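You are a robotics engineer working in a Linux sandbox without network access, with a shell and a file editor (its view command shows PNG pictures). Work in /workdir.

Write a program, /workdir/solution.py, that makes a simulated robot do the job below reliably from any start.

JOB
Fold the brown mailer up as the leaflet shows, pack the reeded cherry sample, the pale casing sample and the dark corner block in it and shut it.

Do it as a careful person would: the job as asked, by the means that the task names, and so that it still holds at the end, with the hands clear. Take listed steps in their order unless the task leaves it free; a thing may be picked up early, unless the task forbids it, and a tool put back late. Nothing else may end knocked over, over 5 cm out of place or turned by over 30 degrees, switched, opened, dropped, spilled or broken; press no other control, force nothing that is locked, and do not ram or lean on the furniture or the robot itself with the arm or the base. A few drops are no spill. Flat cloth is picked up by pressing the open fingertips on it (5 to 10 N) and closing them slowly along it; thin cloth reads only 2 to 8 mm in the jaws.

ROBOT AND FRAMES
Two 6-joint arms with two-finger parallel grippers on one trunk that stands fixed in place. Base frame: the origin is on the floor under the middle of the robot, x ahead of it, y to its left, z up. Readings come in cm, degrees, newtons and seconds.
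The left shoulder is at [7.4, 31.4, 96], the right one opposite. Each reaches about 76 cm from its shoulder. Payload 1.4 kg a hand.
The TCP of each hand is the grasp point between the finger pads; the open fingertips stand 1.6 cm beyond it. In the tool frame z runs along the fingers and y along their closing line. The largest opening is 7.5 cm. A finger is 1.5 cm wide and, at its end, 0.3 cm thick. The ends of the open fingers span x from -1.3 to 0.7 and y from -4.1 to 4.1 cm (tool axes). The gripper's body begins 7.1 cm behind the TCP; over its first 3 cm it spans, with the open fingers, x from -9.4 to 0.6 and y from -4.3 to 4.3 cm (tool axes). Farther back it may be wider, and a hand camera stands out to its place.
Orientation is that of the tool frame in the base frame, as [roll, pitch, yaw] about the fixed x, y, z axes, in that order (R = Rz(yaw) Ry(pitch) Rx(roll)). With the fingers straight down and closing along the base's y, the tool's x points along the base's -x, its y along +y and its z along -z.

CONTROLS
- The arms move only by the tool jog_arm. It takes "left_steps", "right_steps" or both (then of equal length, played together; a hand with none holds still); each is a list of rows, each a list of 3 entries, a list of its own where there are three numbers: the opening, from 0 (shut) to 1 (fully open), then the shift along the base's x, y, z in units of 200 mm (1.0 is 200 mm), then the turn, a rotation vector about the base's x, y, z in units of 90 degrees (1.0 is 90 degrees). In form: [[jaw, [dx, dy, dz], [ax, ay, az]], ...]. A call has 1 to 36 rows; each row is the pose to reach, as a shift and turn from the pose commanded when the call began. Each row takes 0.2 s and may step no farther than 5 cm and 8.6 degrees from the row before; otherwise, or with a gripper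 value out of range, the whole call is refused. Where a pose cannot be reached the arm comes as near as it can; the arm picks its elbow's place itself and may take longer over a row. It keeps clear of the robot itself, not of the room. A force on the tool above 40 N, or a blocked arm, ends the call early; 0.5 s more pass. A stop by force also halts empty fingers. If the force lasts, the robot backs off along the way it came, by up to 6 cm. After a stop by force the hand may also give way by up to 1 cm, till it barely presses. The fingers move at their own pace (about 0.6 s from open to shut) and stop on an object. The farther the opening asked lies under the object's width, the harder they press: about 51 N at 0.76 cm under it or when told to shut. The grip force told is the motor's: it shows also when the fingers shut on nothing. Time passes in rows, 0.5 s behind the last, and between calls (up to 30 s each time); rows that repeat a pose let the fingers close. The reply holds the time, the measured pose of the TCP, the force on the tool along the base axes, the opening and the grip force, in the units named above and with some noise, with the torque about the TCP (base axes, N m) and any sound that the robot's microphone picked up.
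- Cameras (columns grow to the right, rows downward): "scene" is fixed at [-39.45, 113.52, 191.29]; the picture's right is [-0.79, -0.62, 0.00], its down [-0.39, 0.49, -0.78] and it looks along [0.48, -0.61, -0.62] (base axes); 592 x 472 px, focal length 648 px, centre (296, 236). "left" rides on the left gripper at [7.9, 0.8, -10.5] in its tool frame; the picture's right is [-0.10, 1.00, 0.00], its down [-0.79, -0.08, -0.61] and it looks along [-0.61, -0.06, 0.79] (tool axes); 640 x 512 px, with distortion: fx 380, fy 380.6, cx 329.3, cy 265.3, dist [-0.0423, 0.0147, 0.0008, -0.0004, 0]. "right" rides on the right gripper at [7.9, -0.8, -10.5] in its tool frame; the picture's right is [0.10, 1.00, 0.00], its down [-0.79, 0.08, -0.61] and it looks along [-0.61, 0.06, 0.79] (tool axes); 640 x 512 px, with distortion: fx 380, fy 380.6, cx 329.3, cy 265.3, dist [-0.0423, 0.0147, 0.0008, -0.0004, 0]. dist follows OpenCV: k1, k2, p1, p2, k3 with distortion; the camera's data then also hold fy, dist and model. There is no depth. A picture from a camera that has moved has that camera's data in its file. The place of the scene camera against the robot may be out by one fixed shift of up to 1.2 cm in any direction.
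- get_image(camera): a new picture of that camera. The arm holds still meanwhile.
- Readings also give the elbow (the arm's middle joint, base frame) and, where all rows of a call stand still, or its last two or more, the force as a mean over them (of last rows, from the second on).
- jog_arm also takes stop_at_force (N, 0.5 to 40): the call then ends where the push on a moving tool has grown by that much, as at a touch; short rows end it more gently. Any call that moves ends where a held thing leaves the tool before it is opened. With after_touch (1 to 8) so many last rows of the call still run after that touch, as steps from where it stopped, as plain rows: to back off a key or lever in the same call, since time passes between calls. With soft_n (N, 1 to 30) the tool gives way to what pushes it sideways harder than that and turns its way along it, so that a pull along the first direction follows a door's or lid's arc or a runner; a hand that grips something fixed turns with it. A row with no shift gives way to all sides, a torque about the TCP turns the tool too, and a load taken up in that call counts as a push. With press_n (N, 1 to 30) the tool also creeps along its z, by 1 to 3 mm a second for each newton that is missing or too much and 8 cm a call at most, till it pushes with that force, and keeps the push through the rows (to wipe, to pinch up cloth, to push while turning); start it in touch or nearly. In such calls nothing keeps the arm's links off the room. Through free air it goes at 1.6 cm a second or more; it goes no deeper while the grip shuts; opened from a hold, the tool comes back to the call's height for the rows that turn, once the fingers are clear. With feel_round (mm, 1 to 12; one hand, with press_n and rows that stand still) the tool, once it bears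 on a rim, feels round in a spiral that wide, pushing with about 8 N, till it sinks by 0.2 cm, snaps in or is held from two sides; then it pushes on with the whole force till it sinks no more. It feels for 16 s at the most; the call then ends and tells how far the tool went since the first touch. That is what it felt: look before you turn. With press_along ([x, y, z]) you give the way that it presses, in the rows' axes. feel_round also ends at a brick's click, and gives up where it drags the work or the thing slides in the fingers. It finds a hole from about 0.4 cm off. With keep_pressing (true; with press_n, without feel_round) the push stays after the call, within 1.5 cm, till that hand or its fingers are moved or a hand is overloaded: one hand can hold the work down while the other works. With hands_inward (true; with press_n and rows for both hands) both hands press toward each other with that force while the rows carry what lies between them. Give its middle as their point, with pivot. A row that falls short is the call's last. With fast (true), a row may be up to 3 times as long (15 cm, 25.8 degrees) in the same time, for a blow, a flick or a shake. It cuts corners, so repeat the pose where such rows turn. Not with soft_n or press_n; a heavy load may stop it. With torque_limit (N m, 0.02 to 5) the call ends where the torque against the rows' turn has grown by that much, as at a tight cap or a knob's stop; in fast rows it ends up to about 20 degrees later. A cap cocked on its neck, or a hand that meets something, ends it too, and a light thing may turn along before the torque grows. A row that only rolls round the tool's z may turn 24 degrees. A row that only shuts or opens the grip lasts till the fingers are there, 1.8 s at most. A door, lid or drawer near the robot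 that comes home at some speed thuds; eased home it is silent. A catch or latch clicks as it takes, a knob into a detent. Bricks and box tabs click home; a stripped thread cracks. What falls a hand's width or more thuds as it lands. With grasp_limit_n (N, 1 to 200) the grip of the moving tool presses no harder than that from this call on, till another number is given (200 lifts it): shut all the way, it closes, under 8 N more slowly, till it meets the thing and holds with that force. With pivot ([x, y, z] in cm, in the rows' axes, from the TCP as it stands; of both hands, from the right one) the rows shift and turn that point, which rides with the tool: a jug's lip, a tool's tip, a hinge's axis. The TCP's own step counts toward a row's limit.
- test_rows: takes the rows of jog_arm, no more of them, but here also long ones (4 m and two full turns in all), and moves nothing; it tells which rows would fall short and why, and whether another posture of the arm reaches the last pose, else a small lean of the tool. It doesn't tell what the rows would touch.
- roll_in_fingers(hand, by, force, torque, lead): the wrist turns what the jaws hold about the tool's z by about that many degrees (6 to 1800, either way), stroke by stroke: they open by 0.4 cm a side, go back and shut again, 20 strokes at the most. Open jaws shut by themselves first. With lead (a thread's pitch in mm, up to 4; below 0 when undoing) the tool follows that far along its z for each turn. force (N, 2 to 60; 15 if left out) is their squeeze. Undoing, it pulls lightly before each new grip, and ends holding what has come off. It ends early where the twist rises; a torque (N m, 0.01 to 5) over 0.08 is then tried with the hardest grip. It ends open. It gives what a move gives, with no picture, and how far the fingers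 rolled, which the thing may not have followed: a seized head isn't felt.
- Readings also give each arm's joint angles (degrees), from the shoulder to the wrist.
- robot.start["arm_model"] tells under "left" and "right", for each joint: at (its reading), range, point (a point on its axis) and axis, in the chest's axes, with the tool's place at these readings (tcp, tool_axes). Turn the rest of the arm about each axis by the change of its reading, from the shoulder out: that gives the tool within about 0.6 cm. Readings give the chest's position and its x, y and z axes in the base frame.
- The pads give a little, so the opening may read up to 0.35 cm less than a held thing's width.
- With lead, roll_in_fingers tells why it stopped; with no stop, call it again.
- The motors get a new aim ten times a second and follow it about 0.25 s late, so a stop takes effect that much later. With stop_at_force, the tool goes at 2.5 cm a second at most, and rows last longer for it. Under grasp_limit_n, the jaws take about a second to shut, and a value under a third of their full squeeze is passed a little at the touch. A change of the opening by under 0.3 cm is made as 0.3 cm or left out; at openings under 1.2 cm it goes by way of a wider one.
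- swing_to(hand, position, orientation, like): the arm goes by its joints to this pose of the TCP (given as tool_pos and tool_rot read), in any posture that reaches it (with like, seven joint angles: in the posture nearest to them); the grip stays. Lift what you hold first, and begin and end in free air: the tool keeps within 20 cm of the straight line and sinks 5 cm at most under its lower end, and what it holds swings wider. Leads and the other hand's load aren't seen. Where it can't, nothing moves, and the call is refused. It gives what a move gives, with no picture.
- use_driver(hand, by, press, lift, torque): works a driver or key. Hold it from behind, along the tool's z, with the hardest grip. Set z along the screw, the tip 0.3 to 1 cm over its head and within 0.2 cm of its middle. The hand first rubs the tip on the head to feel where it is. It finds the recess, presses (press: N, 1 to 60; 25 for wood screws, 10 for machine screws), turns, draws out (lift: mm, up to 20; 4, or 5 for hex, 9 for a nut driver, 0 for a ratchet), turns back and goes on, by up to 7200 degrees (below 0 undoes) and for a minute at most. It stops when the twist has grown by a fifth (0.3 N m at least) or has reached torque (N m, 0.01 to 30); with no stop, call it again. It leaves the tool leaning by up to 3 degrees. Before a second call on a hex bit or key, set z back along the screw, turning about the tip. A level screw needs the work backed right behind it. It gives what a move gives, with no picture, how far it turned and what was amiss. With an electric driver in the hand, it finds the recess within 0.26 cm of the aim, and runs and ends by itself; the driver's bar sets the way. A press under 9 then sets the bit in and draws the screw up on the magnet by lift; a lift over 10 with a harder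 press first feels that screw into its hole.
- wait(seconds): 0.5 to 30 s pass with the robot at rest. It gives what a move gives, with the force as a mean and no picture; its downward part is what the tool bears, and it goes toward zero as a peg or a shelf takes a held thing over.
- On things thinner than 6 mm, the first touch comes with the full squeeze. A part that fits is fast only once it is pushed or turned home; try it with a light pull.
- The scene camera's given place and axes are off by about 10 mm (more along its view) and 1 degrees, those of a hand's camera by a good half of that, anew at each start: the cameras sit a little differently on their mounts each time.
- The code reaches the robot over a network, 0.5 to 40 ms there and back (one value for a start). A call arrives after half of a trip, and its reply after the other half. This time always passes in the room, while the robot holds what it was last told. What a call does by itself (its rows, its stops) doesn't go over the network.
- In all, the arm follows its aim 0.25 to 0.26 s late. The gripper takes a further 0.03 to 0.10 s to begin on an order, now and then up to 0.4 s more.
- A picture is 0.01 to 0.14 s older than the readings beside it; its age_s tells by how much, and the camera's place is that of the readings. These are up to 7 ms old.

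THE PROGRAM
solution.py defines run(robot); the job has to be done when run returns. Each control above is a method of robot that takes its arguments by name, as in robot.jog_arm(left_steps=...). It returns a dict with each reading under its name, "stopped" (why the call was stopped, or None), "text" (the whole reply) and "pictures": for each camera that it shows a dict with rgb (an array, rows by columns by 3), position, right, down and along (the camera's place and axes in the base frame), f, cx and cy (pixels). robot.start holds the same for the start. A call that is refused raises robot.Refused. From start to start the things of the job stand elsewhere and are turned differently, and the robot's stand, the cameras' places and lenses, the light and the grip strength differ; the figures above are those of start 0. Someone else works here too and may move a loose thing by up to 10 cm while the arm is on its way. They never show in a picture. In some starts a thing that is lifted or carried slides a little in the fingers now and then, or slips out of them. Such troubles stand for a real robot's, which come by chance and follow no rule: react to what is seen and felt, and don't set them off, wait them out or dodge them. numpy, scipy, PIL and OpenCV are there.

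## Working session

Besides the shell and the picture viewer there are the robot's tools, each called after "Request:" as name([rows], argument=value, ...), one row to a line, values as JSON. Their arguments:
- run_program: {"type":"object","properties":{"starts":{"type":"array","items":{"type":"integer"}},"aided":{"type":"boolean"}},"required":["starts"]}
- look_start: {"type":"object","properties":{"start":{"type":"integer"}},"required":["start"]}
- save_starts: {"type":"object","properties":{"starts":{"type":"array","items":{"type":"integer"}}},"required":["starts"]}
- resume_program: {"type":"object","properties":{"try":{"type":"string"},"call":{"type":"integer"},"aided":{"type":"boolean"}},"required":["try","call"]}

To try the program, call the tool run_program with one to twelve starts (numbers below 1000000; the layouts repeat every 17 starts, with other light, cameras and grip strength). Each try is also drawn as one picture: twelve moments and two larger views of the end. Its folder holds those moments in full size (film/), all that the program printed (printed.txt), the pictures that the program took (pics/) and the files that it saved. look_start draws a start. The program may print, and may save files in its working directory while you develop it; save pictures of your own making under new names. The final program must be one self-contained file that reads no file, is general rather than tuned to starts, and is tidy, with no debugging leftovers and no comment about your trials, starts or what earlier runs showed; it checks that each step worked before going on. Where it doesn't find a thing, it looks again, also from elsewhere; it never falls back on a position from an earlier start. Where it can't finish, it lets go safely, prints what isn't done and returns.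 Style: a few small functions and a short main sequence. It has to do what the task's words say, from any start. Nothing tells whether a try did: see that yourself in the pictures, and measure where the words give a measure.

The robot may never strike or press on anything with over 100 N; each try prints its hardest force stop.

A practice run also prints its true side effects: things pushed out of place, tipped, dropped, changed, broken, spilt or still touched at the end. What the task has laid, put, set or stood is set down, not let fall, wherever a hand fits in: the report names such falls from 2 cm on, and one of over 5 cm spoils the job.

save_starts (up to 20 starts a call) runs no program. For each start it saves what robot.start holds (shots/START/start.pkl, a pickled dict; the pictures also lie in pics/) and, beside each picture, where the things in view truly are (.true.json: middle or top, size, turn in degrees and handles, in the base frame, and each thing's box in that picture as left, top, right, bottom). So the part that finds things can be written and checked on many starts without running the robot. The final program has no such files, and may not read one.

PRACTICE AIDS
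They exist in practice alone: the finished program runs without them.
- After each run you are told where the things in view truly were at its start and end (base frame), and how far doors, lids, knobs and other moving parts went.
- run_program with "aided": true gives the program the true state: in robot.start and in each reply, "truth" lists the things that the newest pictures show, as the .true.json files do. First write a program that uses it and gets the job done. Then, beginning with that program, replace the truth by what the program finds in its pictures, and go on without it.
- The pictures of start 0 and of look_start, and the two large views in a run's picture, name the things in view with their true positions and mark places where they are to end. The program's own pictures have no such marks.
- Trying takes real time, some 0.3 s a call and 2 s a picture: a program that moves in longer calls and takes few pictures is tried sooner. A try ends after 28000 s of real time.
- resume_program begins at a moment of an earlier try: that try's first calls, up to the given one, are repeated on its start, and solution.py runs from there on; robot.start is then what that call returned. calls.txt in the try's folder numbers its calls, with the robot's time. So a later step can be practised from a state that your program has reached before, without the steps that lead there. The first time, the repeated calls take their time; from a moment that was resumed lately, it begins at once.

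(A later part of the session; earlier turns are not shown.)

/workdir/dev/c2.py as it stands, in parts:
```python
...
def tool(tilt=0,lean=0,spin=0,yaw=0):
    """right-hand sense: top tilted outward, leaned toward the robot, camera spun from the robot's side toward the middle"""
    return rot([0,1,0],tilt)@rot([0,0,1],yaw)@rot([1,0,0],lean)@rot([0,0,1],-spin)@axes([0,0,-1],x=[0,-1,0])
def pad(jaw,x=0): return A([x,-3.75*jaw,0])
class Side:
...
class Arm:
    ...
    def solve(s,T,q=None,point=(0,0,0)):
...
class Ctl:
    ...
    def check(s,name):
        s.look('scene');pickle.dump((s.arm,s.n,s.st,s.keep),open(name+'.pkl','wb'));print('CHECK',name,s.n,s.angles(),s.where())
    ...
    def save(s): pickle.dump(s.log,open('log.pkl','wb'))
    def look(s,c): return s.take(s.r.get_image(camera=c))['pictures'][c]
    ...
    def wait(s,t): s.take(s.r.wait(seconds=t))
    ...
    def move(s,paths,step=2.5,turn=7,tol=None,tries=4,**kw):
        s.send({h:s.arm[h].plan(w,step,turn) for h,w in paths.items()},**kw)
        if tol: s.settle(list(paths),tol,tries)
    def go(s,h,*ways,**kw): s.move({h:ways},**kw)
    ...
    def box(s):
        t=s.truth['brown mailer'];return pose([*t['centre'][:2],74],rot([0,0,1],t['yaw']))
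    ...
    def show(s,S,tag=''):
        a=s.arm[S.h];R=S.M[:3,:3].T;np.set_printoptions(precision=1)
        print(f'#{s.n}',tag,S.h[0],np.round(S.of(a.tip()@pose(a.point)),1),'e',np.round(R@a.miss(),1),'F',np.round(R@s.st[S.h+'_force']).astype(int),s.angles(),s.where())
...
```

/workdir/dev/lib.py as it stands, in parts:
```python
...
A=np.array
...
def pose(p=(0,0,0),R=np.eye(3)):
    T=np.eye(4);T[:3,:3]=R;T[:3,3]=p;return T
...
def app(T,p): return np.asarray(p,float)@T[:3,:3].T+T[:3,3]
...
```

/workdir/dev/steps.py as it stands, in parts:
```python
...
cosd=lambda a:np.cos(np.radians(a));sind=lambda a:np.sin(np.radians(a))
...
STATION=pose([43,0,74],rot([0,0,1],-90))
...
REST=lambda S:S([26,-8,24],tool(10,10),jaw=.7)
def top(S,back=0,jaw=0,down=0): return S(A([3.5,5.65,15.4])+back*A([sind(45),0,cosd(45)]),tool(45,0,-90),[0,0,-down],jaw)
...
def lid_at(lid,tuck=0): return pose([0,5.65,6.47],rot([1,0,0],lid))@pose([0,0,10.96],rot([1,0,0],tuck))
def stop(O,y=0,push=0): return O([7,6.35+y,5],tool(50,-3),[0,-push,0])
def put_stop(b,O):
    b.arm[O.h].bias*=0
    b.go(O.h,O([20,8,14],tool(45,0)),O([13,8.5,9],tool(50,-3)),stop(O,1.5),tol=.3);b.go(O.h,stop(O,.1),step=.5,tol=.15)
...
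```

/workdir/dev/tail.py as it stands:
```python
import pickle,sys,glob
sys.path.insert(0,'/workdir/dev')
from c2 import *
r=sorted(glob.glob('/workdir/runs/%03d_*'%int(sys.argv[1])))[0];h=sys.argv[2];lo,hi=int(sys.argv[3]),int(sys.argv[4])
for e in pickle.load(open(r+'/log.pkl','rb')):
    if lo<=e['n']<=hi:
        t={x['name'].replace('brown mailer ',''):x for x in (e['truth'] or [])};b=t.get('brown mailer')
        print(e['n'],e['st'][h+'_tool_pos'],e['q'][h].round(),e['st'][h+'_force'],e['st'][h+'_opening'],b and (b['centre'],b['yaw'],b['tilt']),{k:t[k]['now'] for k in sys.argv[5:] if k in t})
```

```bash
cd /workdir; cat >> dev/steps.py <<'E'
def tuck_in(b,S,O):
    h=S.h;b.arm[h].bias*=0
    def at(lid,tuck,off=.3,f=0,r=3.8):
        T=lid_at(lid,tuck);return S(app(T,[-1,off,r]),tool(25,np.interp(lid+tuck,[60,160],[20,35]),-90),T[:3,:3]@[0,-f,0],0,A([.4,0,0]))
    def see(t): b.see(S,t,('left','scene'))
    b.go(h,S([12,-2,26],tool(25,20,-90)),at(0,57,4),at(0,57,1),tol=.25)
    for ps in(((0,57),(15,63),(30,73)),((42,85),(49,98)),((52,113),),((60,113),),((69,110),)):
        b.go(h,*[at(l,t,f=(t-57)/12) for l,t in ps],step=.6,tol=.25,tries=2);see(ps[-1])
    b.arm[h].bias*=0;b.go(h,at(66,100),at(62,90,1.5),S([0,-7,14],tool(25,35,-90)),step=.6);see('free')
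def press_lid(b,S):
    h=S.h;b.arm[h].bias*=0
    at=lambda lid,f=0:S(app(lid_at(lid),[0,.3,-2]),tool(25,20,-90),[0,0,-f],0,A([.54,0,0]))
    b.go(h,S([0,-3,17],tool(25,20,-90)),at(62))
    b.go(h,at(70,2),at(80,4),at(90,6),step=.5,tol=.2,tries=2);b.see(S,'shut',('left','scene'))
    b.go(h,at(92,10),step=.5);b.wait(9);b.see(S,'held',('left','scene'));b.arm[h].bias*=0
    b.go(h,at(88,2),at(80),at(60),REST(S));b.wait(3);b.see(S,'end')
E
cat > solution.py <<'E'
import sys; sys.path.insert(0,'/workdir/dev')
from steps import *
def run(robot):
    b=Ctl(robot,resume='077_start16/creased')
    try:
        b.look('scene');L,R=[Side(h,b.box()) for h in H]
        tuck_in(b,R,L);b.check('in');press_lid(b,R);b.check('shut')
    except Trouble as e: print('TROUBLE',e)
    b.save()
E
sed -i "s/    def angles(s): return ' '.join(f\"{''.join(w\[0\] for w in k.split())}={t\['now'\]:.0f}\" for k,t in sorted(s.fresh.items()) if 'now' in t and abs(t\['now'\])>1.5)/    def angles(s): return ' '.join(f\"{''.join(w[0] for w in k.split())}={t['now']:.0f}\" for k,t in sorted(s.fresh.items()) if 'now' in t and abs(t['now'])>1.5 and re.search(s.only,k))\n    only=''/" dev/c2.py; sed -i "s/^    try:/    b.only='lid|tuck'\n    try:/" solution.py
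python dev/dry.py 077_start16/creased | tail -20
```

```text
dry done
```

Request:
resume_program(try="077_start16", call=468, aided=true)

```text
start 16: the program ran to its end; ended at 723 s after 47 calls; force stops 0; side effects: none; picture: runs/078_start16/film.png
truly, at the start (base frame, cm): brown mailer middle [41.6, -4.5, 74.1], turned -86.0 degrees; reeded cherry sample middle [33.2, 26.8, 74.9], turned 104.0 degrees; brown mailer inside top [42.0, -4.5, 74.3], turned -86.0 degrees; pale casing sample middle [57.8, 17.8, 74.9], turned -105.0 degrees; dark corner block middle [48.6, -40.5, 74.9], turned -137.0 degrees; brown mailer right front ear middle [33.8, -17.1, 74.1], turned to -0.0 degrees (shut 90.0, open 0.0); brown mailer right outer wall middle [42.5, -17.5, 74.1], turned to -0.0 degrees (shut 90.0, open 0.0); brown mailer right wall top middle [42.8, -20.9, 74.1], turned to 0.0 degrees (shut 90.0, open 0.0); brown mailer right inner wall middle [43.1, -24.4, 74.1], turned to 0.0 degrees (shut 90.0, open 0.0); brown mailer front wall middle [32.8, -5.2, 74.1], turned to 0.0 degrees (shut 90.0, open 0.0); brown mailer right back ear middle [51.1, -15.8, 74.1], turned to 0.0 degrees (shut 90.0, open 0.0); brown mailer left front ear middle [32.0, 6.8, 74.1], turned to -0.0 degrees (shut 90.0, open 0.0); brown mailer left inner wall middle [40.1, 15.4, 74.1], turned to 0.0 degrees (shut 90.0, open 0.0); brown mailer left wall top middle [40.3, 11.9, 74.1], turned to 0.0 degrees (shut 90.0, open 0.0); brown mailer left outer wall middle [40.6, 8.5, 74.1], turned to -0.0 degrees (shut 90.0, open 0.0); brown mailer back wall middle [50.4, -3.8, 74.1], turned to -0.0 degrees (shut 90.0, open 0.0)
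truly, at the end (base frame, cm): brown mailer middle [43.4, 0.3, 74.1], turned -87.0 degrees; reeded cherry sample middle [43.1, 0.6, 75.2], turned 93.0 degrees; brown mailer inside top [43.8, 0.3, 74.3], turned -87.0 degrees; pale casing sample middle [42.7, 5.9, 75.2], turned -87.0 degrees; dark corner block middle [43.7, -5.3, 75.2], turned -82.0 degrees; brown mailer left lid wing middle [45.9, 8.9, 85.9], turned to 96.2 degrees (shut 90.0, open 0.0); brown mailer left wall top middle [42.9, 9.8, 80.5], turned to 82.9 degrees (shut 90.0, open 0.0); brown mailer left inner wall middle [42.9, 9.4, 77.4], turned to 96.4 degrees (shut 90.0, open 0.0); brown mailer left outer wall middle [42.8, 10.1, 77.3], turned to 89.6 degrees (shut 90.0, open 0.0); brown mailer back wall middle [49.0, 0.5, 77.3], turned to 90.8 degrees (shut 90.0, open 0.0); brown mailer lid middle [48.7, 0.5, 85.9], turned to 1.5 degrees (shut 90.0, open 0.0); brown mailer front wall middle [37.7, 0.0, 77.3], turned to 89.4 degrees (shut 90.0, open 0.0); brown mailer tuck flap middle [46.1, 0.4, 92.8], turned to 56.8 degrees (shut 90.0, open 0.0); brown mailer right lid wing middle [46.8, -8.0, 85.9], turned to 96.5 degrees (shut 90.0, open 0.0); brown mailer right back ear middle [46.9, -9.1, 77.1], turned to 89.5 degrees (shut 90.0, open 0.0); brown mailer right inner wall middle [43.8, -8.9, 77.4], turned to 94.7 degrees (shut 90.0, open 0.0)
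truly, parts that move: brown mailer right front ear turns from 90 (shut) to 0 (open) degrees: -0 at the start, -0 to -0 on the way, -0 at the end; brown mailer right outer wall turns from 90 (shut) to 0 (open) degrees: -0 at the start, -0 to 89.6 on the way, 89.6 at the end; brown mailer right wall top turns from 90 (shut) to 0 (open) degrees: 0 at the start, 0 to 84.6 on the way, 84.6 at the end; brown mailer right inner wall turns from 90 (shut) to 0 (open) degrees: 0 at the start, 0 to 94.9 on the way, 94.7 at the end; brown mailer front wall turns from 90 (shut) to 0 (open) degrees: 0 at the start, 0 to 89.6 on the way, 89.4 at the end; brown mailer right back ear turns from 90 (shut) to 0 (open) degrees: 0 at the start, 0 to 89.5 on the way, 89.5 at the end; brown mailer left front ear turns from 90 (shut) to 0 (open) degrees: -0 at the start, -0 to -0 on the way, -0 at the end; brown mailer left inner wall turns from 90 (shut) to 0 (open) degrees: 0 at the start, 0 to 96.7 on the way, 96.4 at the end
#476 (30, 73) r [-0.9 -3.6 15.3] e [ 0.1  0.  -0.1] F [1 0 2] llw=96 rlw=96 tf=58 box[43.5, 0.3, 74.1] y-87 t0
#481 (49, 98) r [-0.8 -4.8 10.7] e [0.2 0.1 0.1] F [ 0  0 -3] llw=96 rlw=96 tf=57 box[43.5, 0.3, 74.1] y-87 t0
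#486 (52, 113) r [-0.9 -4.   9.7] e [0.1 0.3 0.1] F [ 1 -1  2] llw=96 rlw=96 tf=57 box[43.5, 0.3, 74.1] y-87 t0
#491 (60, 113) r [-0.9 -4.4  8.2] e [0.1 0.2 0. ] F [ 0 -1  2] llw=96 rlw=96 tf=57 box[43.5, 0.3, 74.1] y-87 t0
#495 (69, 110) r [-1.1 -4.8  6.7] e [-0.1  0.1  0.1] F [0 0 3] llw=96 rlw=96 box[43.5, 0.3, 74.1] y-87 t0
#498 free r [-0.1 -7.1 14. ] e [-0.1 -0.1 -0. ] F [-1 -1 -3] llw=96 rlw=96 tf=57 box[43.5, 0.3, 74.1] y-87 t0
CHECK in 499 llw=96 rlw=96 tf=57 box[43.5, 0.3, 74.1] y-87 t0
#505 shut r [ 0.9 -4.3  5.4] e [ 0.9 -1.  -1.4] F [ 1 -1 -1] llw=96 rlw=96 box[43.5, 0.3, 74.1] y-87 t0
#509 held r [ 1.1 -4.7  4.7] e [ 1.1 -1.4 -1.8] F [0 0 5] llw=96 box[43.5, 0.3, 74.2] y-87 t0
#514 end r [26.1 -8.1 23.8] e [ 0.1 -0.1 -0.2] F [-1 -3 -1] llw=96 rlw=96 tf=57 box[43.4, 0.3, 74.1] y-87 t0
CHECK shut 515 llw=96 rlw=96 tf=57 box[43.4, 0.3, 74.1] y-87 t0
```

```bash
cd /workdir; python dev/tail.py 78 right 468 478 lid "tuck flap"; ls runs/078_start16/pics | grep png | head; python dev/mont.py 78 3 0.8 f3 f4 f5 f6 'pics/5[0-3]*.png'
```

```text
468 [40.17, -9.28, 97.81] [ 30. -10. 154. -39.  73. -73.] [1.9, 2.7, -1.1] 3.03 ([43.6, 0.3, 74.1], -88.0, 0) {'lid': -1.2, 'tuck flap': 56.9}
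469 [40.17, -9.28, 97.81] [ 30. -10. 154. -39.  73. -73.] [1.9, 2.7, -1.1] 3.03 ([43.6, 0.3, 74.1], -88.0, 0) {'lid': -1.2, 'tuck flap': 56.9}
470 [45.21, 2.2, 96.96] [ 41.  27.  78.  39.  86. -43.] [6.1, 5.1, 1.9] 0.0 ([43.5, 0.3, 74.1], -87.0, 0) {'lid': -0.5, 'tuck flap': 57.0}
471 [45.21, 1.99, 97.02] [ 41.  27.  78.  39.  85. -43.] [-1.4, 0.5, -2.2] 0.0 ([43.5, 0.3, 74.1], -87.0, 0) {'lid': -0.5, 'tuck flap': 56.9}
472 [45.21, 2.28, 97.37] [ 41.  27.  78.  39.  85. -42.] [3.7, 3.0, 0.2] 0.0 ([43.5, 0.3, 74.1], -87.0, 0) {'lid': -0.5, 'tuck flap': 56.9}
473 [38.99, 2.27, 93.22] [ 50.  15. 107.  15.  96. -36.] [3.5, 2.0, 3.1] 0.0 ([43.5, 0.3, 74.1], -87.0, 0) {'lid': 16.0, 'tuck flap': 82.7}
474 [38.31, 2.0, 92.24] [ 50.  16. 109.  16.  95. -35.] [0.3, -0.6, 2.2] 0.0 ([43.5, 0.3, 74.1], -87.0, 0) {'lid': 0.8, 'tuck flap': 61.2}
475 [38.31, 2.0, 92.24] [ 50.  16. 109.  16.  95. -35.] [0.3, -0.6, 2.2] 0.0 ([43.5, 0.3, 74.1], -87.0, 0) {'lid': 0.8, 'tuck flap': 58.7}
476 [38.31, 2.0, 92.24] [ 50.  16. 109.  16.  95. -35.] [0.3, -0.6, 2.2] 0.0 ([43.5, 0.3, 74.1], -87.0, 0) {'lid': 0.8, 'tuck flap': 57.7}
477 [37.18, 1.53, 87.28] [ 53.  18. 121.  -2. 104. -33.] [0.2, 0.6, 1.9] 0.0 ([43.5, 0.3, 74.1], -87.0, 0) {'lid': 0.8, 'tuck flap': 56.9}
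478 [36.91, 1.78, 87.26] [ 54.  18. 121.  -2. 104. -33.] [2.0, 2.6, -0.8] 0.0 ([43.5, 0.3, 74.1], -87.0, 0) {'lid': 0.8, 'tuck flap': 56.9}
531_scene.png
532_scene.png
538_left.png
539_scene.png
543_left.png
544_scene.png
548_left.png
549_scene.png
553_left.png
554_scene.pngTraceback (most recent call last):
  File "/workdir/dev/mont.py", line 9, in <module>
    lo,hi=map(int,a.split('-'));fs+=[f for f in sorted(glob.glob(run+'/pics/*.png')) if lo<=int(os.path.basename(f).split('_')[0])<=hi]
    ^^^^^
ValueError: invalid literal for int() with base 10: 'pics/5[0'
```

View /workdir/tmp/m.png

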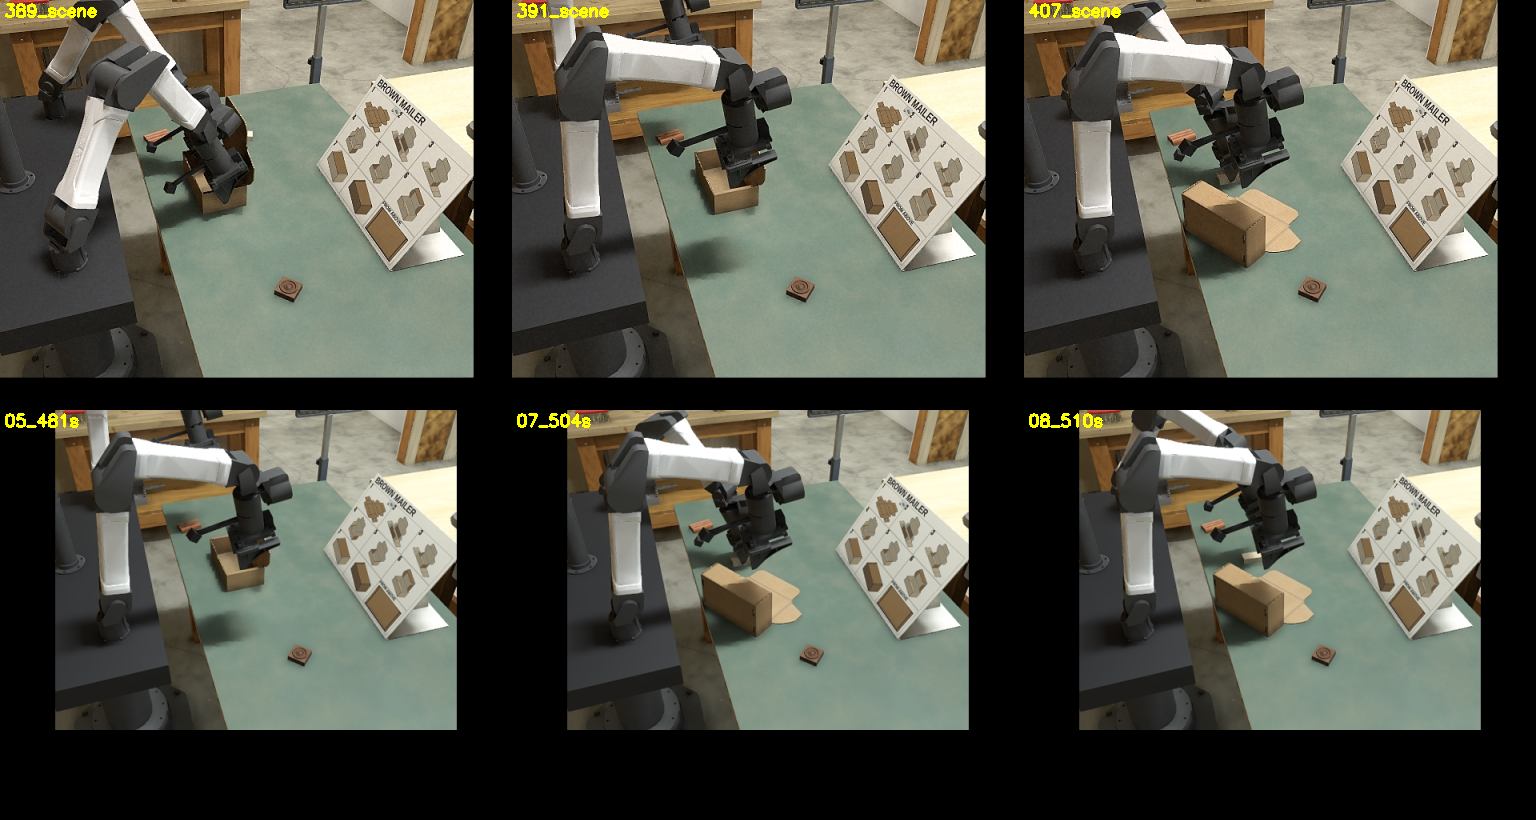

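```bash
cd /workdir; cat >> dev/steps.py <<'E'
def shut(b,S,O,rest=57):
    h=S.h
    for a in b.arm.values(): a.bias*=0
    def on_lid(lid,r=5,off=.3,f=0):
        T=lid_at(lid);return O(app(T,[3,off+.4*cosd(lid),r-10.96]),tool(45,np.interp(lid,[0,50],[-3,5])),T[:3,:3]@[0,-f,0])
    def at(lid,tuck,off=.3,f=0,r=3.6):
        T=lid_at(lid,tuck);return S(app(T,[1,off,r]),tool(35,np.interp(lid+tuck,[60,160],[20,35]),-90),T[:3,:3]@[0,-f,0],0,A([.4,0,0]))
    def see(t): b.see(S,t,('left','right','scene'));b.show(O)
    b.go(O.h,O([12,9,12],tool(45,-3)),on_lid(-10,6),tol=.25)
    b.go(O.h,*[on_lid(l,6-l/50,f=l/12) for l in(0,12,25,38,50)],step=.6,tol=.25,tries=2);see('lid')
    b.go(h,S([10,-10,20],tool(35,20,-90)),at(50,rest-30),tol=.3)
    b.go(h,*[at(50,t,f=(t-rest)/30) for t in np.linspace(rest,113,6)],step=.6,tol=.25,tries=2);see('tuck')
    for l in(60,68): b.move({h:[at(l,112,f=2)],O.h:[on_lid(l,f=4)]},step=.4,tol=.25,tries=2)
    see('in');b.arm[h].bias*=0
    b.go(h,at(66,100),at(62,90,1.5),S([8,-12,16],tool(35,35,-90)),step=.8)
    b.go(O.h,on_lid(80,f=6),on_lid(90,f=10),step=.3,tol=.15,tries=2);see('down')
    b.wait(8);b.arm[O.h].bias*=0;b.go(O.h,on_lid(88,f=3),on_lid(70),on_lid(70,off=4),REST(O));see('free')
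E
cat > solution.py <<'E'
import sys; sys.path.insert(0,'/workdir/dev')
from steps import *
def run(robot):
    b=Ctl(robot,resume='077_start16/creased')
    b.only='lid$|tuck'
    try:
        b.look('scene');L,R=[Side(h,b.box()) for h in H]
        b.move({'left':[stop(L,2)],'right':[S for S in [R([14,-10,22],tool(35,20,-90))]]})
        shut(b,R,L);b.check('in')
    except Trouble as e: print('TROUBLE',e)
    b.save()
E
python dev/dry.py 077_start16/creased | tail -20
```

```text
dry done
```

Request:
resume_program(try="077_start16", call=468, aided=true)

```text
start 16: the program ran to its end; ended at 715 s after 38 calls; force stops 0; side effects: none; picture: runs/079_start16/film.png
truly, at the start (base frame, cm): brown mailer middle [41.6, -4.5, 74.1], turned -86.0 degrees; reeded cherry sample middle [33.2, 26.8, 74.9], turned 104.0 degrees; brown mailer inside top [42.0, -4.5, 74.3], turned -86.0 degrees; pale casing sample middle [57.8, 17.8, 74.9], turned -105.0 degrees; dark corner block middle [48.6, -40.5, 74.9], turned -137.0 degrees; brown mailer right front ear middle [33.8, -17.1, 74.1], turned to -0.0 degrees (shut 90.0, open 0.0); brown mailer right outer wall middle [42.5, -17.5, 74.1], turned to -0.0 degrees (shut 90.0, open 0.0); brown mailer right wall top middle [42.8, -20.9, 74.1], turned to 0.0 degrees (shut 90.0, open 0.0); brown mailer right inner wall middle [43.1, -24.4, 74.1], turned to 0.0 degrees (shut 90.0, open 0.0); brown mailer front wall middle [32.8, -5.2, 74.1], turned to 0.0 degrees (shut 90.0, open 0.0); brown mailer right back ear middle [51.1, -15.8, 74.1], turned to 0.0 degrees (shut 90.0, open 0.0); brown mailer left front ear middle [32.0, 6.8, 74.1], turned to -0.0 degrees (shut 90.0, open 0.0); brown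 mailer left inner wall middle [40.1, 15.4, 74.1], turned to 0.0 degrees (shut 90.0, open 0.0); brown mailer left wall top middle [40.3, 11.9, 74.1], turned to 0.0 degrees (shut 90.0, open 0.0); brown mailer left outer wall middle [40.6, 8.5, 74.1], turned to -0.0 degrees (shut 90.0, open 0.0); brown mailer back wall middle [50.4, -3.8, 74.1], turned to -0.0 degrees (shut 90.0, open 0.0)
truly, at the end (base frame, cm): brown mailer middle [38.2, -0.6, 74.1], turned -66.0 degrees; reeded cherry sample middle [37.9, -0.4, 75.2], turned 114.0 degrees; brown mailer inside top [38.6, -0.4, 74.3], turned -66.0 degrees; pale casing sample middle [35.6, 4.5, 75.2], turned -66.0 degrees; dark corner block middle [40.7, -5.8, 75.2], turned -61.0 degrees; brown mailer tuck flap middle [41.0, 0.7, 92.9], turned to 56.7 degrees (shut 90.0, open 0.0); brown mailer right lid wing middle [44.6, -7.0, 85.9], turned to 96.5 degrees (shut 90.0, open 0.0); brown mailer front wall middle [33.0, -2.9, 77.3], turned to 89.6 degrees (shut 90.0, open 0.0); brown mailer right wall top middle [42.1, -9.3, 80.5], turned to 84.6 degrees (shut 90.0, open 0.0); brown mailer right front ear middle [39.2, -10.6, 77.2], turned to 89.5 degrees (shut 90.0, open 0.0); brown mailer lid middle [43.3, 1.7, 85.9], turned to 1.2 degrees (shut 90.0, open 0.0); brown mailer right inner wall middle [41.9, -9.0, 77.4], turned to 94.8 degrees (shut 90.0, open 0.0); brown mailer right outer wall middle [42.2, -9.6, 77.3], turned to 89.6 degrees (shut 90.0, open 0.0); brown mailer left lid wing middle [37.7, 8.4, 85.9], turned to 96.2 degrees (shut 90.0, open 0.0); brown mailer right back ear middle [44.9, -8.0, 77.2], turned to 89.5 degrees (shut 90.0, open 0.0); brown mailer left wall top middle [34.3, 8.1, 80.5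], turned to 82.7 degrees (shut 90.0, open 0.0)
truly, parts that move: brown mailer right front ear turns from 90 (shut) to 0 (open) degrees: -0 at the start, -0 to 89.5 on the way, 89.5 at the end; brown mailer right outer wall turns from 90 (shut) to 0 (open) degrees: -0 at the start, -0 to 89.6 on the way, 89.6 at the end; brown mailer right wall top turns from 90 (shut) to 0 (open) degrees: 0 at the start, 0 to 84.6 on the way, 84.6 at the end; brown mailer right inner wall turns from 90 (shut) to 0 (open) degrees: 0 at the start, 0 to 94.8 on the way, 94.8 at the end; brown mailer front wall turns from 90 (shut) to 0 (open) degrees: 0 at the start, 0 to 89.6 on the way, 89.6 at the end; brown mailer right back ear turns from 90 (shut) to 0 (open) degrees: 0 at the start, 0 to 89.5 on the way, 89.5 at the end; brown mailer left front ear turns from 90 (shut) to 0 (open) degrees: -0 at the start, -0 to 89.5 on the way, 89.5 at the end; brown mailer left inner wall turns from 90 (shut) to 0 (open) degrees: 0 at the start, 0 to 96.6 on the way, 96.5 at the end
#477 lid r [ 14.1 -10.1  21.7] e [ 0.1 -0.1 -0.3] F [ 0 -2 -1] tf=57 box[38.2, -0.6, 74.1] y-66 t0
#477  l [3.2 1.6 9.6] e [ 0.2 -0.6 -0.5] F [ 0  1 -2] tf=57 box[38.2, -0.6, 74.1] y-66 t0
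#485 tuck r [ 1.1 -4.  10.2] e [0.1 0.1 0. ] F [ 0  0 -1] tf=57 box[38.2, -0.6, 74.1] y-66 t0
#485  l [3.2 1.6 9.7] e [ 0.2 -0.5 -0.4] F [ 0  1 -2] tf=57 box[38.2, -0.6, 74.1] y-66 t0
#493 in r [ 0.9 -4.8  7.1] e [-0.1  0.   0.1] F [0 0 2] tf=57 box[38.2, -0.6, 74.1] y-66 t0
#493  l [3.1 1.3 8.6] e [ 0.1  0.1 -0.1] F [ 1  0 -2] tf=57 box[38.2, -0.6, 74.1] y-66 t0
#500 down r [  8.  -11.9  16.1] e [-0.   0.1  0.1] F [-2  2  0] tf=57 box[38.2, -0.6, 74.1] y-66 t0
#500  l [3.5 0.3 5.8] e [ 0.5 -0.3 -1. ] F [ 0 -1  0] tf=57 box[38.2, -0.6, 74.1] y-66 t0
#505 free r [  8.  -11.9  16.1] e [0.  0.1 0.1] F [-2  1 -1] tf=57 box[38.2, -0.6, 74.1] y-66 t0
#505  l [25.9 -8.1 24.1] e [-0.1 -0.1  0.1] F [-1  1 -1] tf=57 box[38.2, -0.6, 74.1] y-66 t0
CHECK in 506 tf=57 box[38.2, -0.6, 74.1] y-66 t0
```

```bash
cd /workdir; python - <<'E'
s=open('dev/steps.py').read()
s=s[:s.index('def shut(b,S,O,rest=57)')]+'''def shut(b,S,O):
    h=S.h
    for a in b.arm.values(): a.bias*=0
    def pinch(lid,back=0,jaw=0,down=0):
        T=lid_at(lid);return S(app(T,A([3.5,0,-2.03])+back*A([.707,0,.707])),T[:3,:3]@tool(45,0,-90),[0,0,-down],jaw)
    def on_lid(lid,r=4.5,off=.2,f=0):
        T=lid_at(lid);return O(app(T,[1,off+.4*cosd(lid),r-10.96]),tool(45,0),[0,0,-f])
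    def at(lid,tuck,off=.3,f=0,r=3.6):
        T=lid_at(lid,tuck);return S(app(T,[0,off,r]),tool(35,np.interp(lid+tuck,[60,160],[15,35]),-90),T[:3,:3]@[0,-f,0],0,A([.4,0,0]))
    def see(t): b.see(S,t,('left','right','scene'));b.show(O)
    b.move({h:[pinch(l,down=4) for l in(0,10,20,30,40,48)],O.h:[O([20,4,18],tool(45,0))]},step=1,turn=4,tol=.25,tries=2);see('pinch')
    b.go(O.h,on_lid(48,off=4),on_lid(48,off=1),tol=.2);b.go(O.h,on_lid(50,f=2),step=.3);b.arm[h].bias*=0
    b.go(h,*[pinch(50,0,.4)]*3,pinch(50,11,.4),step=1.5);see('lid')
    b.go(h,S([8,-8,22],tool(35,15,-90)),at(50,0,3),at(50,0,1),tol=.3)
    for ts in((0,15,30,45,60),(75,90,100,113)): b.go(h,*[at(50,t,f=t/60) for t in ts],step=.6,tol=.25,tries=2);see(ts[-1])
    for l in(60,68): b.move({h:[at(l,112,f=2)],O.h:[on_lid(l,f=4)]},step=.4,tol=.25,tries=2)
    see('in');b.arm[h].bias*=0
    b.go(h,at(66,100),at(62,90,1.5),S([8,-12,16],tool(35,35,-90)),step=.8)
    b.go(O.h,on_lid(80,f=6),on_lid(90,f=10),step=.3,tol=.15,tries=2);see('down')
    b.wait(8);b.arm[O.h].bias*=0;b.go(O.h,on_lid(88,f=3),on_lid(70),on_lid(70,off=4),REST(O));see('free')
'''
open('dev/steps.py','w').write(s)
E
cat > solution.py <<'E'
import sys; sys.path.insert(0,'/workdir/dev')
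from steps import *
def run(robot):
    b=Ctl(robot,resume='076_start16/w2')
    b.only='lid$|tuck'
    try:
        b.look('scene');L,R=[Side(h,STATION) for h in H]
        b.go('right',top(R,0,0,0),step=.5,tol=.2);b.look('scene');L,R=[Side(h,b.box()) for h in H]
        shut(b,R,L);b.check('in')
    except Trouble as e: print('TROUBLE',e)
    b.save()
E
python dev/dry.py 076_start16/w2 | tail -20
```

```text
dry done
```

Request:
resume_program(try="076_start16", call=436, aided=true)

```text
start 16: the program ran to its end; ended at 690 s after 51 calls; force stops 0; side effects: none; picture: runs/080_start16/film.png
truly, at the start (base frame, cm): brown mailer middle [41.6, -4.5, 74.1], turned -86.0 degrees; reeded cherry sample middle [33.2, 26.8, 74.9], turned 104.0 degrees; brown mailer inside top [42.0, -4.5, 74.3], turned -86.0 degrees; pale casing sample middle [57.8, 17.8, 74.9], turned -105.0 degrees; dark corner block middle [48.6, -40.5, 74.9], turned -137.0 degrees; brown mailer right front ear middle [33.8, -17.1, 74.1], turned to -0.0 degrees (shut 90.0, open 0.0); brown mailer right outer wall middle [42.5, -17.5, 74.1], turned to -0.0 degrees (shut 90.0, open 0.0); brown mailer right wall top middle [42.8, -20.9, 74.1], turned to 0.0 degrees (shut 90.0, open 0.0); brown mailer right inner wall middle [43.1, -24.4, 74.1], turned to 0.0 degrees (shut 90.0, open 0.0); brown mailer front wall middle [32.8, -5.2, 74.1], turned to 0.0 degrees (shut 90.0, open 0.0); brown mailer right back ear middle [51.1, -15.8, 74.1], turned to 0.0 degrees (shut 90.0, open 0.0); brown mailer left front ear middle [32.0, 6.8, 74.1], turned to -0.0 degrees (shut 90.0, open 0.0); brown mailer left inner wall middle [40.1, 15.4, 74.1], turned to 0.0 degrees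 (shut 90.0, open 0.0); brown mailer left wall top middle [40.3, 11.9, 74.1], turned to 0.0 degrees (shut 90.0, open 0.0); brown mailer left outer wall middle [40.6, 8.5, 74.1], turned to -0.0 degrees (shut 90.0, open 0.0); brown mailer back wall middle [50.4, -3.8, 74.1], turned to -0.0 degrees (shut 90.0, open 0.0)
truly, at the end (base frame, cm): brown mailer middle [37.2, -1.3, 74.1], turned -93.0 degrees; reeded cherry sample middle [37.1, -1.1, 75.2], turned 87.0 degrees; brown mailer inside top [37.6, -1.3, 74.3], turned -93.0 degrees; pale casing sample middle [37.3, 4.4, 75.2], turned -94.0 degrees; dark corner block middle [37.0, -7.1, 75.2], turned -88.0 degrees; brown mailer tuck flap middle [36.6, -1.3, 92.8], turned to -0.1 degrees (shut 90.0, open 0.0); brown mailer right lid wing middle [37.8, -9.8, 84.4], turned to 96.3 degrees (shut 90.0, open 0.0); brown mailer right wall top middle [36.7, -10.8, 80.5], turned to 84.6 degrees (shut 90.0, open 0.0); brown mailer lid middle [40.3, -1.5, 85.4], turned to 25.3 degrees (shut 90.0, open 0.0); brown mailer right inner wall middle [36.7, -10.4, 77.4], turned to 94.7 degrees (shut 90.0, open 0.0); brown mailer right outer wall middle [36.7, -11.2, 77.3], turned to 89.6 degrees (shut 90.0, open 0.0); brown mailer front wall middle [31.5, -1.0, 77.3], turned to 89.6 degrees (shut 90.0, open 0.0); brown mailer right back ear middle [39.8, -11.0, 77.1], turned to 89.5 degrees (shut 90.0, open 0.0); brown mailer left lid wing middle [38.6, 7.1, 84.4], turned to 96.0 degrees (shut 90.0, open 0.0); brown mailer back wall middle [42.8, -1.6, 77.3], turned to 91.0 degrees (shut 90.0, open 0.0); brown mailer left wall top middle [37.7, 8.2, 80.5], turned to 82.8 degrees (shut 90.0, open 0.0)
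truly, parts that move: brown mailer right front ear turns from 90 (shut) to 0 (open) degrees: -0 at the start, -0 to -0 on the way, -0 at the end; brown mailer right outer wall turns from 90 (shut) to 0 (open) degrees: -0 at the start, -0 to 89.6 on the way, 89.6 at the end; brown mailer right wall top turns from 90 (shut) to 0 (open) degrees: 0 at the start, 0 to 84.6 on the way, 84.6 at the end; brown mailer right inner wall turns from 90 (shut) to 0 (open) degrees: 0 at the start, 0 to 94.9 on the way, 94.7 at the end; brown mailer front wall turns from 90 (shut) to 0 (open) degrees: 0 at the start, 0 to 89.6 on the way, 89.6 at the end; brown mailer right back ear turns from 90 (shut) to 0 (open) degrees: 0 at the start, 0 to 89.5 on the way, 89.5 at the end; brown mailer left front ear turns from 90 (shut) to 0 (open) degrees: -0 at the start, -0 to 89.5 on the way, 89.5 at the end; brown mailer left inner wall turns from 90 (shut) to 0 (open) degrees: 0 at the start, 0 to 96.7 on the way, 96.5 at the end
#445 pinch r [ 3.6 -1.1 12.3] e [ 0.1 -0.1 -0.2] F [ 1 -1  6] l=47 box[43.2, 0.2, 74.1] y-89 t0
#445  l [20.   4.  17.9] e [-0.  -0.  -0.1] F [-1 -5 -1] l=47 box[43.2, 0.2, 74.1] y-89 t0
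#452 lid r [11.2 -7.1 17.3] e [-0.1  0.   0.1] F [-2  1  0] l=25 box[39.9, -1.4, 74.1] y-100 t0
#452  l [1.  2.8 9.5] e [ 0.   0.3 -0.2] F [-1  3  0] l=25 box[39.9, -1.4, 74.1] y-100 t0
#459 60 r [ 0.1 -6.3 12.4] e [ 0.1 -0.1 -0.2] F [ 0  0 -2] l=20 box[39.9, -1.4, 74.1] y-100 t0
#459  l [1.  2.8 9.5] e [ 0.   0.3 -0.2] F [0 3 1] l=20 box[39.9, -1.4, 74.1] y-100 t0
#465 113 r [-0.1 -3.7 10.6] e [-0.1  0.3  0.4] F [0 1 0] l=20 box[39.9, -1.4, 74.1] y-100 t0
#465  l [1.  2.7 9.5] e [ 0.   0.2 -0.2] F [-1  3 -1] l=20 box[39.9, -1.4, 74.1] y-100 t0
#474 in r [-0.1 -4.8  7. ] e [-0.1  0.1  0.1] F [0 0 2] l=26 box[38.7, -1.3, 74.1] y-96 t0
#474  l [1.1 1.5 8.2] e [ 0.1 -0.1 -0.3] F [ 0  2 -1] l=26 box[38.7, -1.3, 74.1] y-96 t0
#481 down r [  8.1 -11.8  16. ] e [0.1 0.2 0. ] F [-3  0 -1] l=25 box[37.2, -1.3, 74.1] y-93 t0
#481  l [1.5 0.5 6.1] e [ 0.5 -0.6 -0.5] F [3 0 4] l=25 box[37.2, -1.3, 74.1] y-93 t0
#486 free r [  8.1 -11.8  16. ] e [0.1 0.2 0. ] F [-2  1  1] l=25 box[37.2, -1.3, 74.1] y-93 t0
#486  l [25.8 -7.8 24.4] e [-0.2  0.2  0.4] F [-2 -1 -2] l=25 box[37.2, -1.3, 74.1] y-93 t0
CHECK in 487 l=25 box[37.2, -1.3, 74.1] y-93 t0
```

```bash
cd /workdir; python dev/tail.py 80 left 444 452 lid; python dev/tail.py 80 right 447 450 lid; ls runs/080_start16/pics | grep png | head -9; python dev/mont.py 80 3 0.8 500-516
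```

```text
444 [46.64, 21.16, 93.34] [-4. 39. 73. 65. 45. -6.] [-4.7, -1.3, -0.9] 0.0 ([43.2, 0.2, 74.1], -89.0, 0) {'lid': 46.8}
445 [46.64, 21.16, 93.34] [-4. 39. 73. 65. 45. -6.] [-4.7, -1.3, -0.9] 0.0 ([43.2, 0.2, 74.1], -89.0, 0) {'lid': 46.8}
446 [45.42, 1.65, 86.73] [21. 42. 86. 26. 48. 27.] [7.3, -1.2, -1.4] 0.0 ([43.2, 0.2, 74.1], -89.0, 0) {'lid': 47.0}
447 [45.66, 1.41, 86.74] [21. 42. 86. 26. 48. 27.] [-2.8, 1.6, 0.2] 0.0 ([43.2, 0.2, 74.1], -89.0, 0) {'lid': 47.0}
448 [45.31, 1.35, 86.06] [21. 42. 89. 23. 48. 27.] [5.5, -0.9, -0.4] 0.0 ([43.2, 0.2, 74.1], -89.0, 0) {'lid': 47.0}
449 [45.25, 1.37, 85.9] [21. 42. 89. 23. 49. 28.] [2.8, -1.1, -0.1] 0.0 ([39.9, -1.4, 74.1], -100.0, 0) {'lid': 25.3}
450 [45.25, 1.37, 85.9] [21. 42. 89. 23. 49. 28.] [2.8, -1.1, -0.1] 0.0 ([39.9, -1.4, 74.1], -100.0, 0) {'lid': 25.3}
451 [45.25, 1.37, 85.9] [21. 42. 89. 23. 49. 28.] [2.8, -1.1, -0.1] 0.0 ([39.9, -1.4, 74.1], -100.0, 0) {'lid': 25.3}
452 [45.25, 1.37, 85.9] [21. 42. 89. 23. 49. 28.] [2.8, -1.1, -0.1] 0.0 ([39.9, -1.4, 74.1], -100.0, 0) {'lid': 25.3}
447 [40.19, -4.0, 88.87] [ 37.  12. 147. -44.  76. -63.] [0.2, -2.1, 6.3] 0.2 ([43.2, 0.2, 74.1], -89.0, 0) {'lid': 47.0}
448 [40.18, -4.0, 88.86] [ 37.  12. 147. -44.  76. -63.] [-1.7, -0.9, 6.9] 0.2 ([43.2, 0.2, 74.1], -89.0, 0) {'lid': 47.0}
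449 [34.21, -11.92, 93.94] [ 30. -24. 163. -25.  70. -68.] [1.0, 2.4, 0.4] 2.96 ([39.9, -1.4, 74.1], -100.0, 0) {'lid': 25.3}
450 [34.21, -11.92, 93.94] [ 30. -24. 163. -25.  70. -68.] [1.0, 2.4, 0.4] 2.96 ([39.9, -1.4, 74.1], -100.0, 0) {'lid': 25.3}
497_scene.png
498_scene.png
502_scene.png
504_left.png
505_right.png
506_scene.png
511_left.png
512_right.png
513_scene.png
7
```

View /workdir/tmp/m.png

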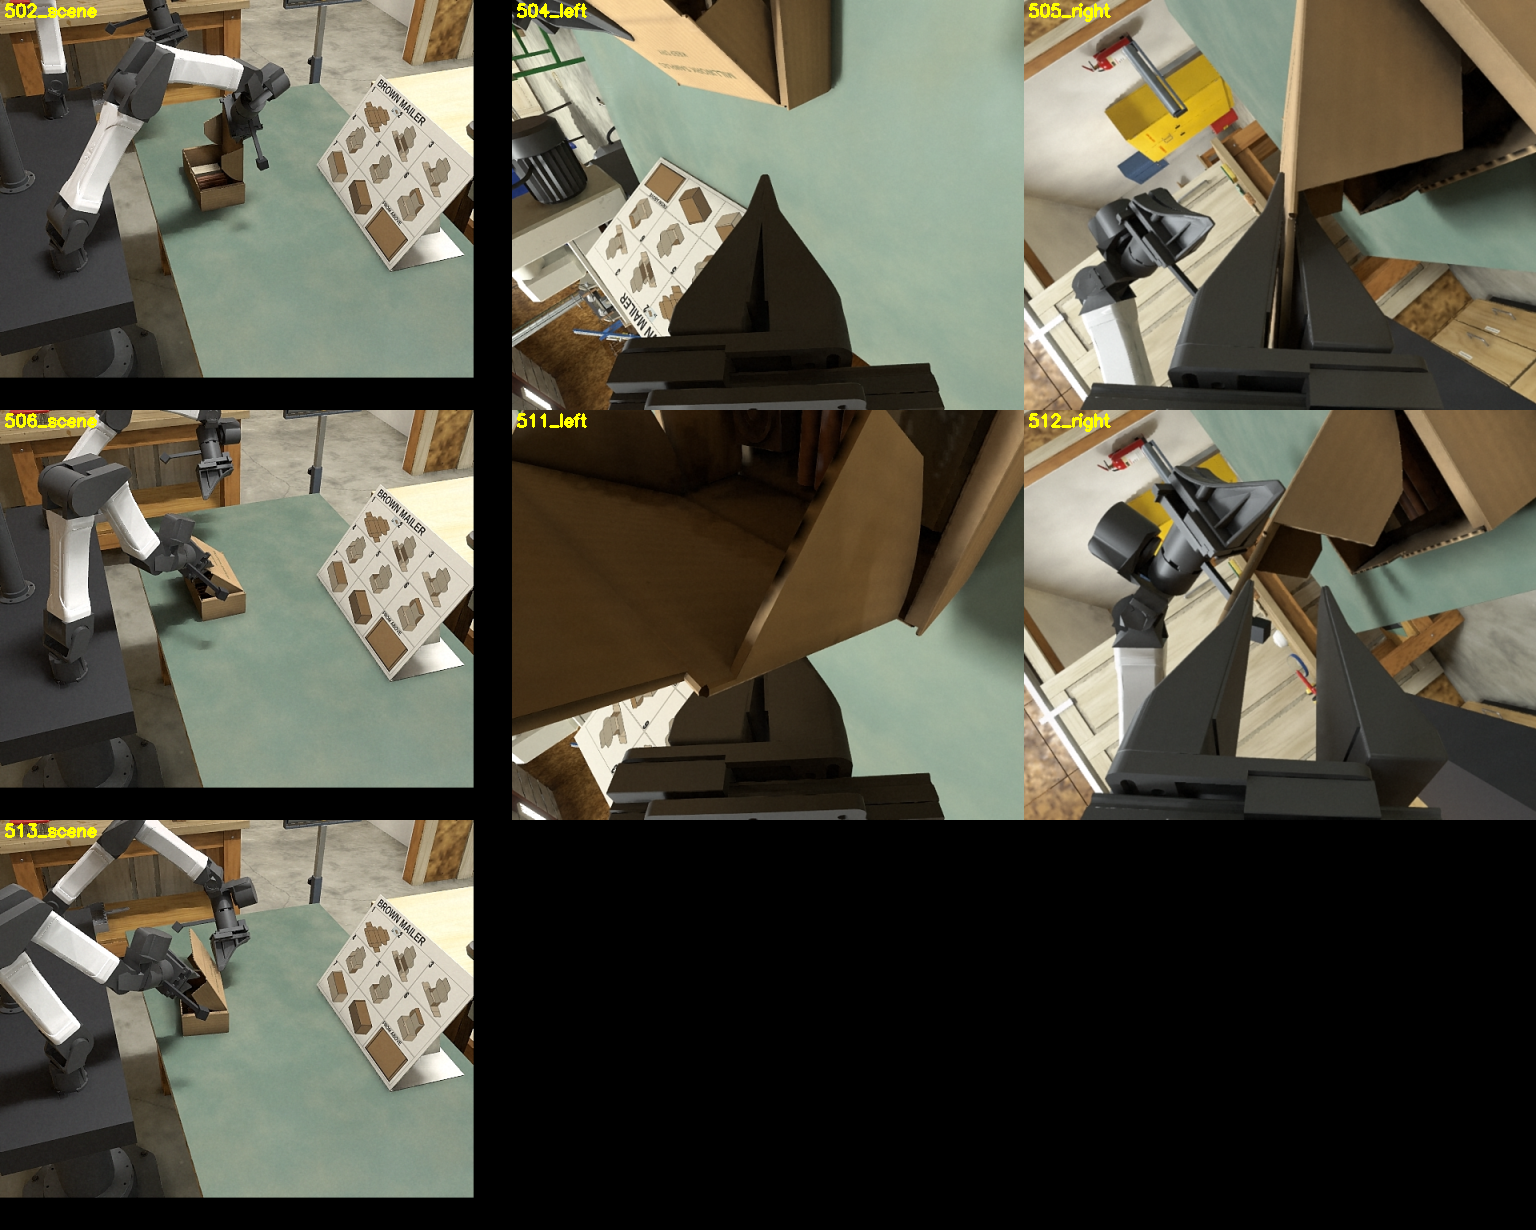

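```bash
cd /workdir; cat > tmp/t1.py <<'E'
import sys; sys.path.insert(0,'/workdir/dev')
from steps import *
for bx in(40,43,46):
  for tilt in(45,55,62):
        a=Arm('right',np.zeros(15));S=Side('right',pose([bx,0,74],rot([0,0,1],-90)));q=None;o=[]
        for t in(0,30,60,70,75,80):
            T=lid_at(t);w=S(app(T,[3.5,0,-2]),T[:3,:3]@tool(tilt,0,-90));q,e=a.solve(w.T,q);o.append((q.round().astype(int),round(e,1)))
        print(bx,tilt,*o[0],*o[3],*o[4],*o[-1])
E
python tmp/t1.py
```

```text
40 45 [ 23  32  86  41  49 -59] 0.0 [ 46  33 160 -84  89 -75] 0.4 [ 47  35 159 -84  92 -78] 0.8 [ 49  37 159 -84  94 -80] 1.3
40 55 [ 20  30  94  31  39 -58] 0.0 [ 38  33 160 -84  71 -79] 0.6 [ 38  34 160 -84  72 -83] 1.0 [ 39  36 160 -84  72 -87] 1.3
40 62 [ 17  30  99  22  33 -56] 0.0 [ 32  34 159 -84  58 -82] 0.7 [ 32  36 159 -84  57 -87] 1.0 [ 32  38 158 -84  56 -92] 1.3
43 45 [ 21  38  75  46  49 -61] 0.0 [ 41  36 155 -84  84 -77] 0.3 [ 42  38 155 -84  86 -80] 0.7 [ 43  39 154 -84  88 -82] 1.1
43 55 [ 18  36  84  36  39 -60] 0.0 [ 34  36 155 -84  67 -80] 0.4 [ 34  38 155 -84  67 -84] 0.8 [ 34  39 155 -84  67 -88] 1.1
43 62 [ 16  36  89  27  32 -58] 0.0 [ 28  38 153 -84  55 -82] 0.5 [ 29  40 153 -84  54 -87] 0.8 [ 28  41 153 -84  53 -92] 1.1
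46 45 [ 20  46  62  53  48 -63] 0.0 [ 37  39 150 -84  80 -78] 0.1 [ 38  41 150 -84  82 -81] 0.5 [ 38  42 149 -84  83 -84] 0.9
46 55 [ 17  43  71  42  38 -62] 0.0 [ 30  40 149 -84  64 -80] 0.2 [ 31  41 149 -84  64 -84] 0.6 [ 31  43 149 -84  64 -88] 0.9
46 62 [ 15  42  77  34  32 -60] 0.0 [ 26  42 147 -84  53 -81] 0.2 [ 26  43 147 -84  52 -86] 0.6 [ 26  45 147 -84  51 -91] 0.9
```

```bash
cd /workdir; python - <<'E'
s=open('dev/steps.py').read()
s=s[:s.index('def shut(b,S,O)')]+'''def crease_lid(b,S,O):
    h=S.h
    for a in b.arm.values(): a.bias*=0
    def pinch(lid,back=0,jaw=0,down=0):
        T=lid_at(lid);return S(app(T,A([3.5,0,-2.03])+back*A([.707,0,.707])),T[:3,:3]@tool(45,0,-90),[0,0,-down],jaw)
    def on_lid(lid,r=5,off=.2,f=0):
        T=lid_at(lid);return O(app(T,[1,off+.4*cosd(lid),r-10.96]),tool(45,0),[0,0,-f])
    def see(t): b.see(S,t,('left','right','scene'));b.show(O)
    b.move({h:[pinch(l,down=4) for l in(0,15,30,45,55,64)],O.h:[O([20,4,18],tool(45,0))]},step=1,turn=4,tol=.25,tries=2)
    b.go(O.h,on_lid(64,off=4),on_lid(64,off=1),tol=.2);b.go(O.h,on_lid(66,f=4),step=.3);b.arm[h].bias*=0;see('pinch')
    b.go(h,*[pinch(63,0,.5)]*4);see('open');b.go(h,pinch(63,11,.5),S([16,-10,20],tool(35,25,-90),jaw=.7),step=1.5);see('left')
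    b.go(O.h,on_lid(76,f=5),on_lid(87,f=7),step=.3,tol=.2,tries=2);b.wait(8);see('down');b.arm[O.h].bias*=0
    b.go(O.h,on_lid(75,f=3),on_lid(60,f=1),on_lid(45),on_lid(45,off=3),step=.5);see('up')
def shut(b,S,O,lid=52,gap=5.6):
    h=S.h;b.arm[h].bias*=0;R=lambda lean:rot([1,0,0],lean)@tool(24,0,-90)
    def near(lid,tuck,lean=20,off=.3,f=0,r=4.3):
        T=lid_at(lid,tuck);return S(app(T,[0,off,r]),R(lean),T[:3,:3]@[0,-f,0],gap/7.5,-pad(gap/7.5,-.5))
    def far(lid,r,lean,gap,f=0,off=.2): return S(app(lid_at(lid),[0,off,r-10.96]),R(lean),[0,0,-f],gap/7.5,pad(gap/7.5,.5))
    def see(t): b.see(S,t,('right','scene'))
    b.go(h,near(lid,0,off=6),near(lid-4,0,off=1.5),tol=.3)
    for ts in((0,15,30),(45,60),(75,90),(100,113)): b.go(h,*[near(lid,t,f=t/60) for t in ts],step=.6,tol=.25,tries=2);see(ts[-1])
    for l in(lid,lid+8,lid+15): b.go(h,near(l,113,12+l-lid,f=2),step=.4,turn=3,tol=.25,tries=2);see(l)
    b.go(h,far(lid+16,6,20,7.5,3),step=.4,turn=3);see('open')
    b.go(h,far(80,6,15,7.5,6),far(90,6,15,7.5,10),step=.4,tol=.2,tries=2);see('down')
    b.wait(5);b.arm[h].bias*=0;b.go(h,far(88,6,15,7.5,3),far(80,6,15,7.5),far(80,6,15,7.5,off=6),REST(S));see('free')
'''
open('dev/steps.py','w').write(s)
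E
cat > solution.py <<'E'
import sys; sys.path.insert(0,'/workdir/dev')
from steps import *
def run(robot):
    b=Ctl(robot,resume='076_start16/w2')
    b.only='lid$|tuck'
    try:
        b.look('scene');L,R=[Side(h,STATION) for h in H]
        b.go('right',top(R,0,0,0),step=.5,tol=.2);b.look('scene');L,R=[Side(h,b.box()) for h in H]
        crease_lid(b,R,L);L,R=[Side(h,b.box()) for h in H];put_stop(b,L);b.check('lid');L,R=[Side(h,b.box()) for h in H];shut(b,R,L);b.check('in')
    except Trouble as e: print('TROUBLE',e)
    b.save()
E
python dev/dry.py 076_start16/w2 | tail -20
```

```text
  near right 0.77 [ 22. -13. 168. -39.  62. -81.]
dry done
```

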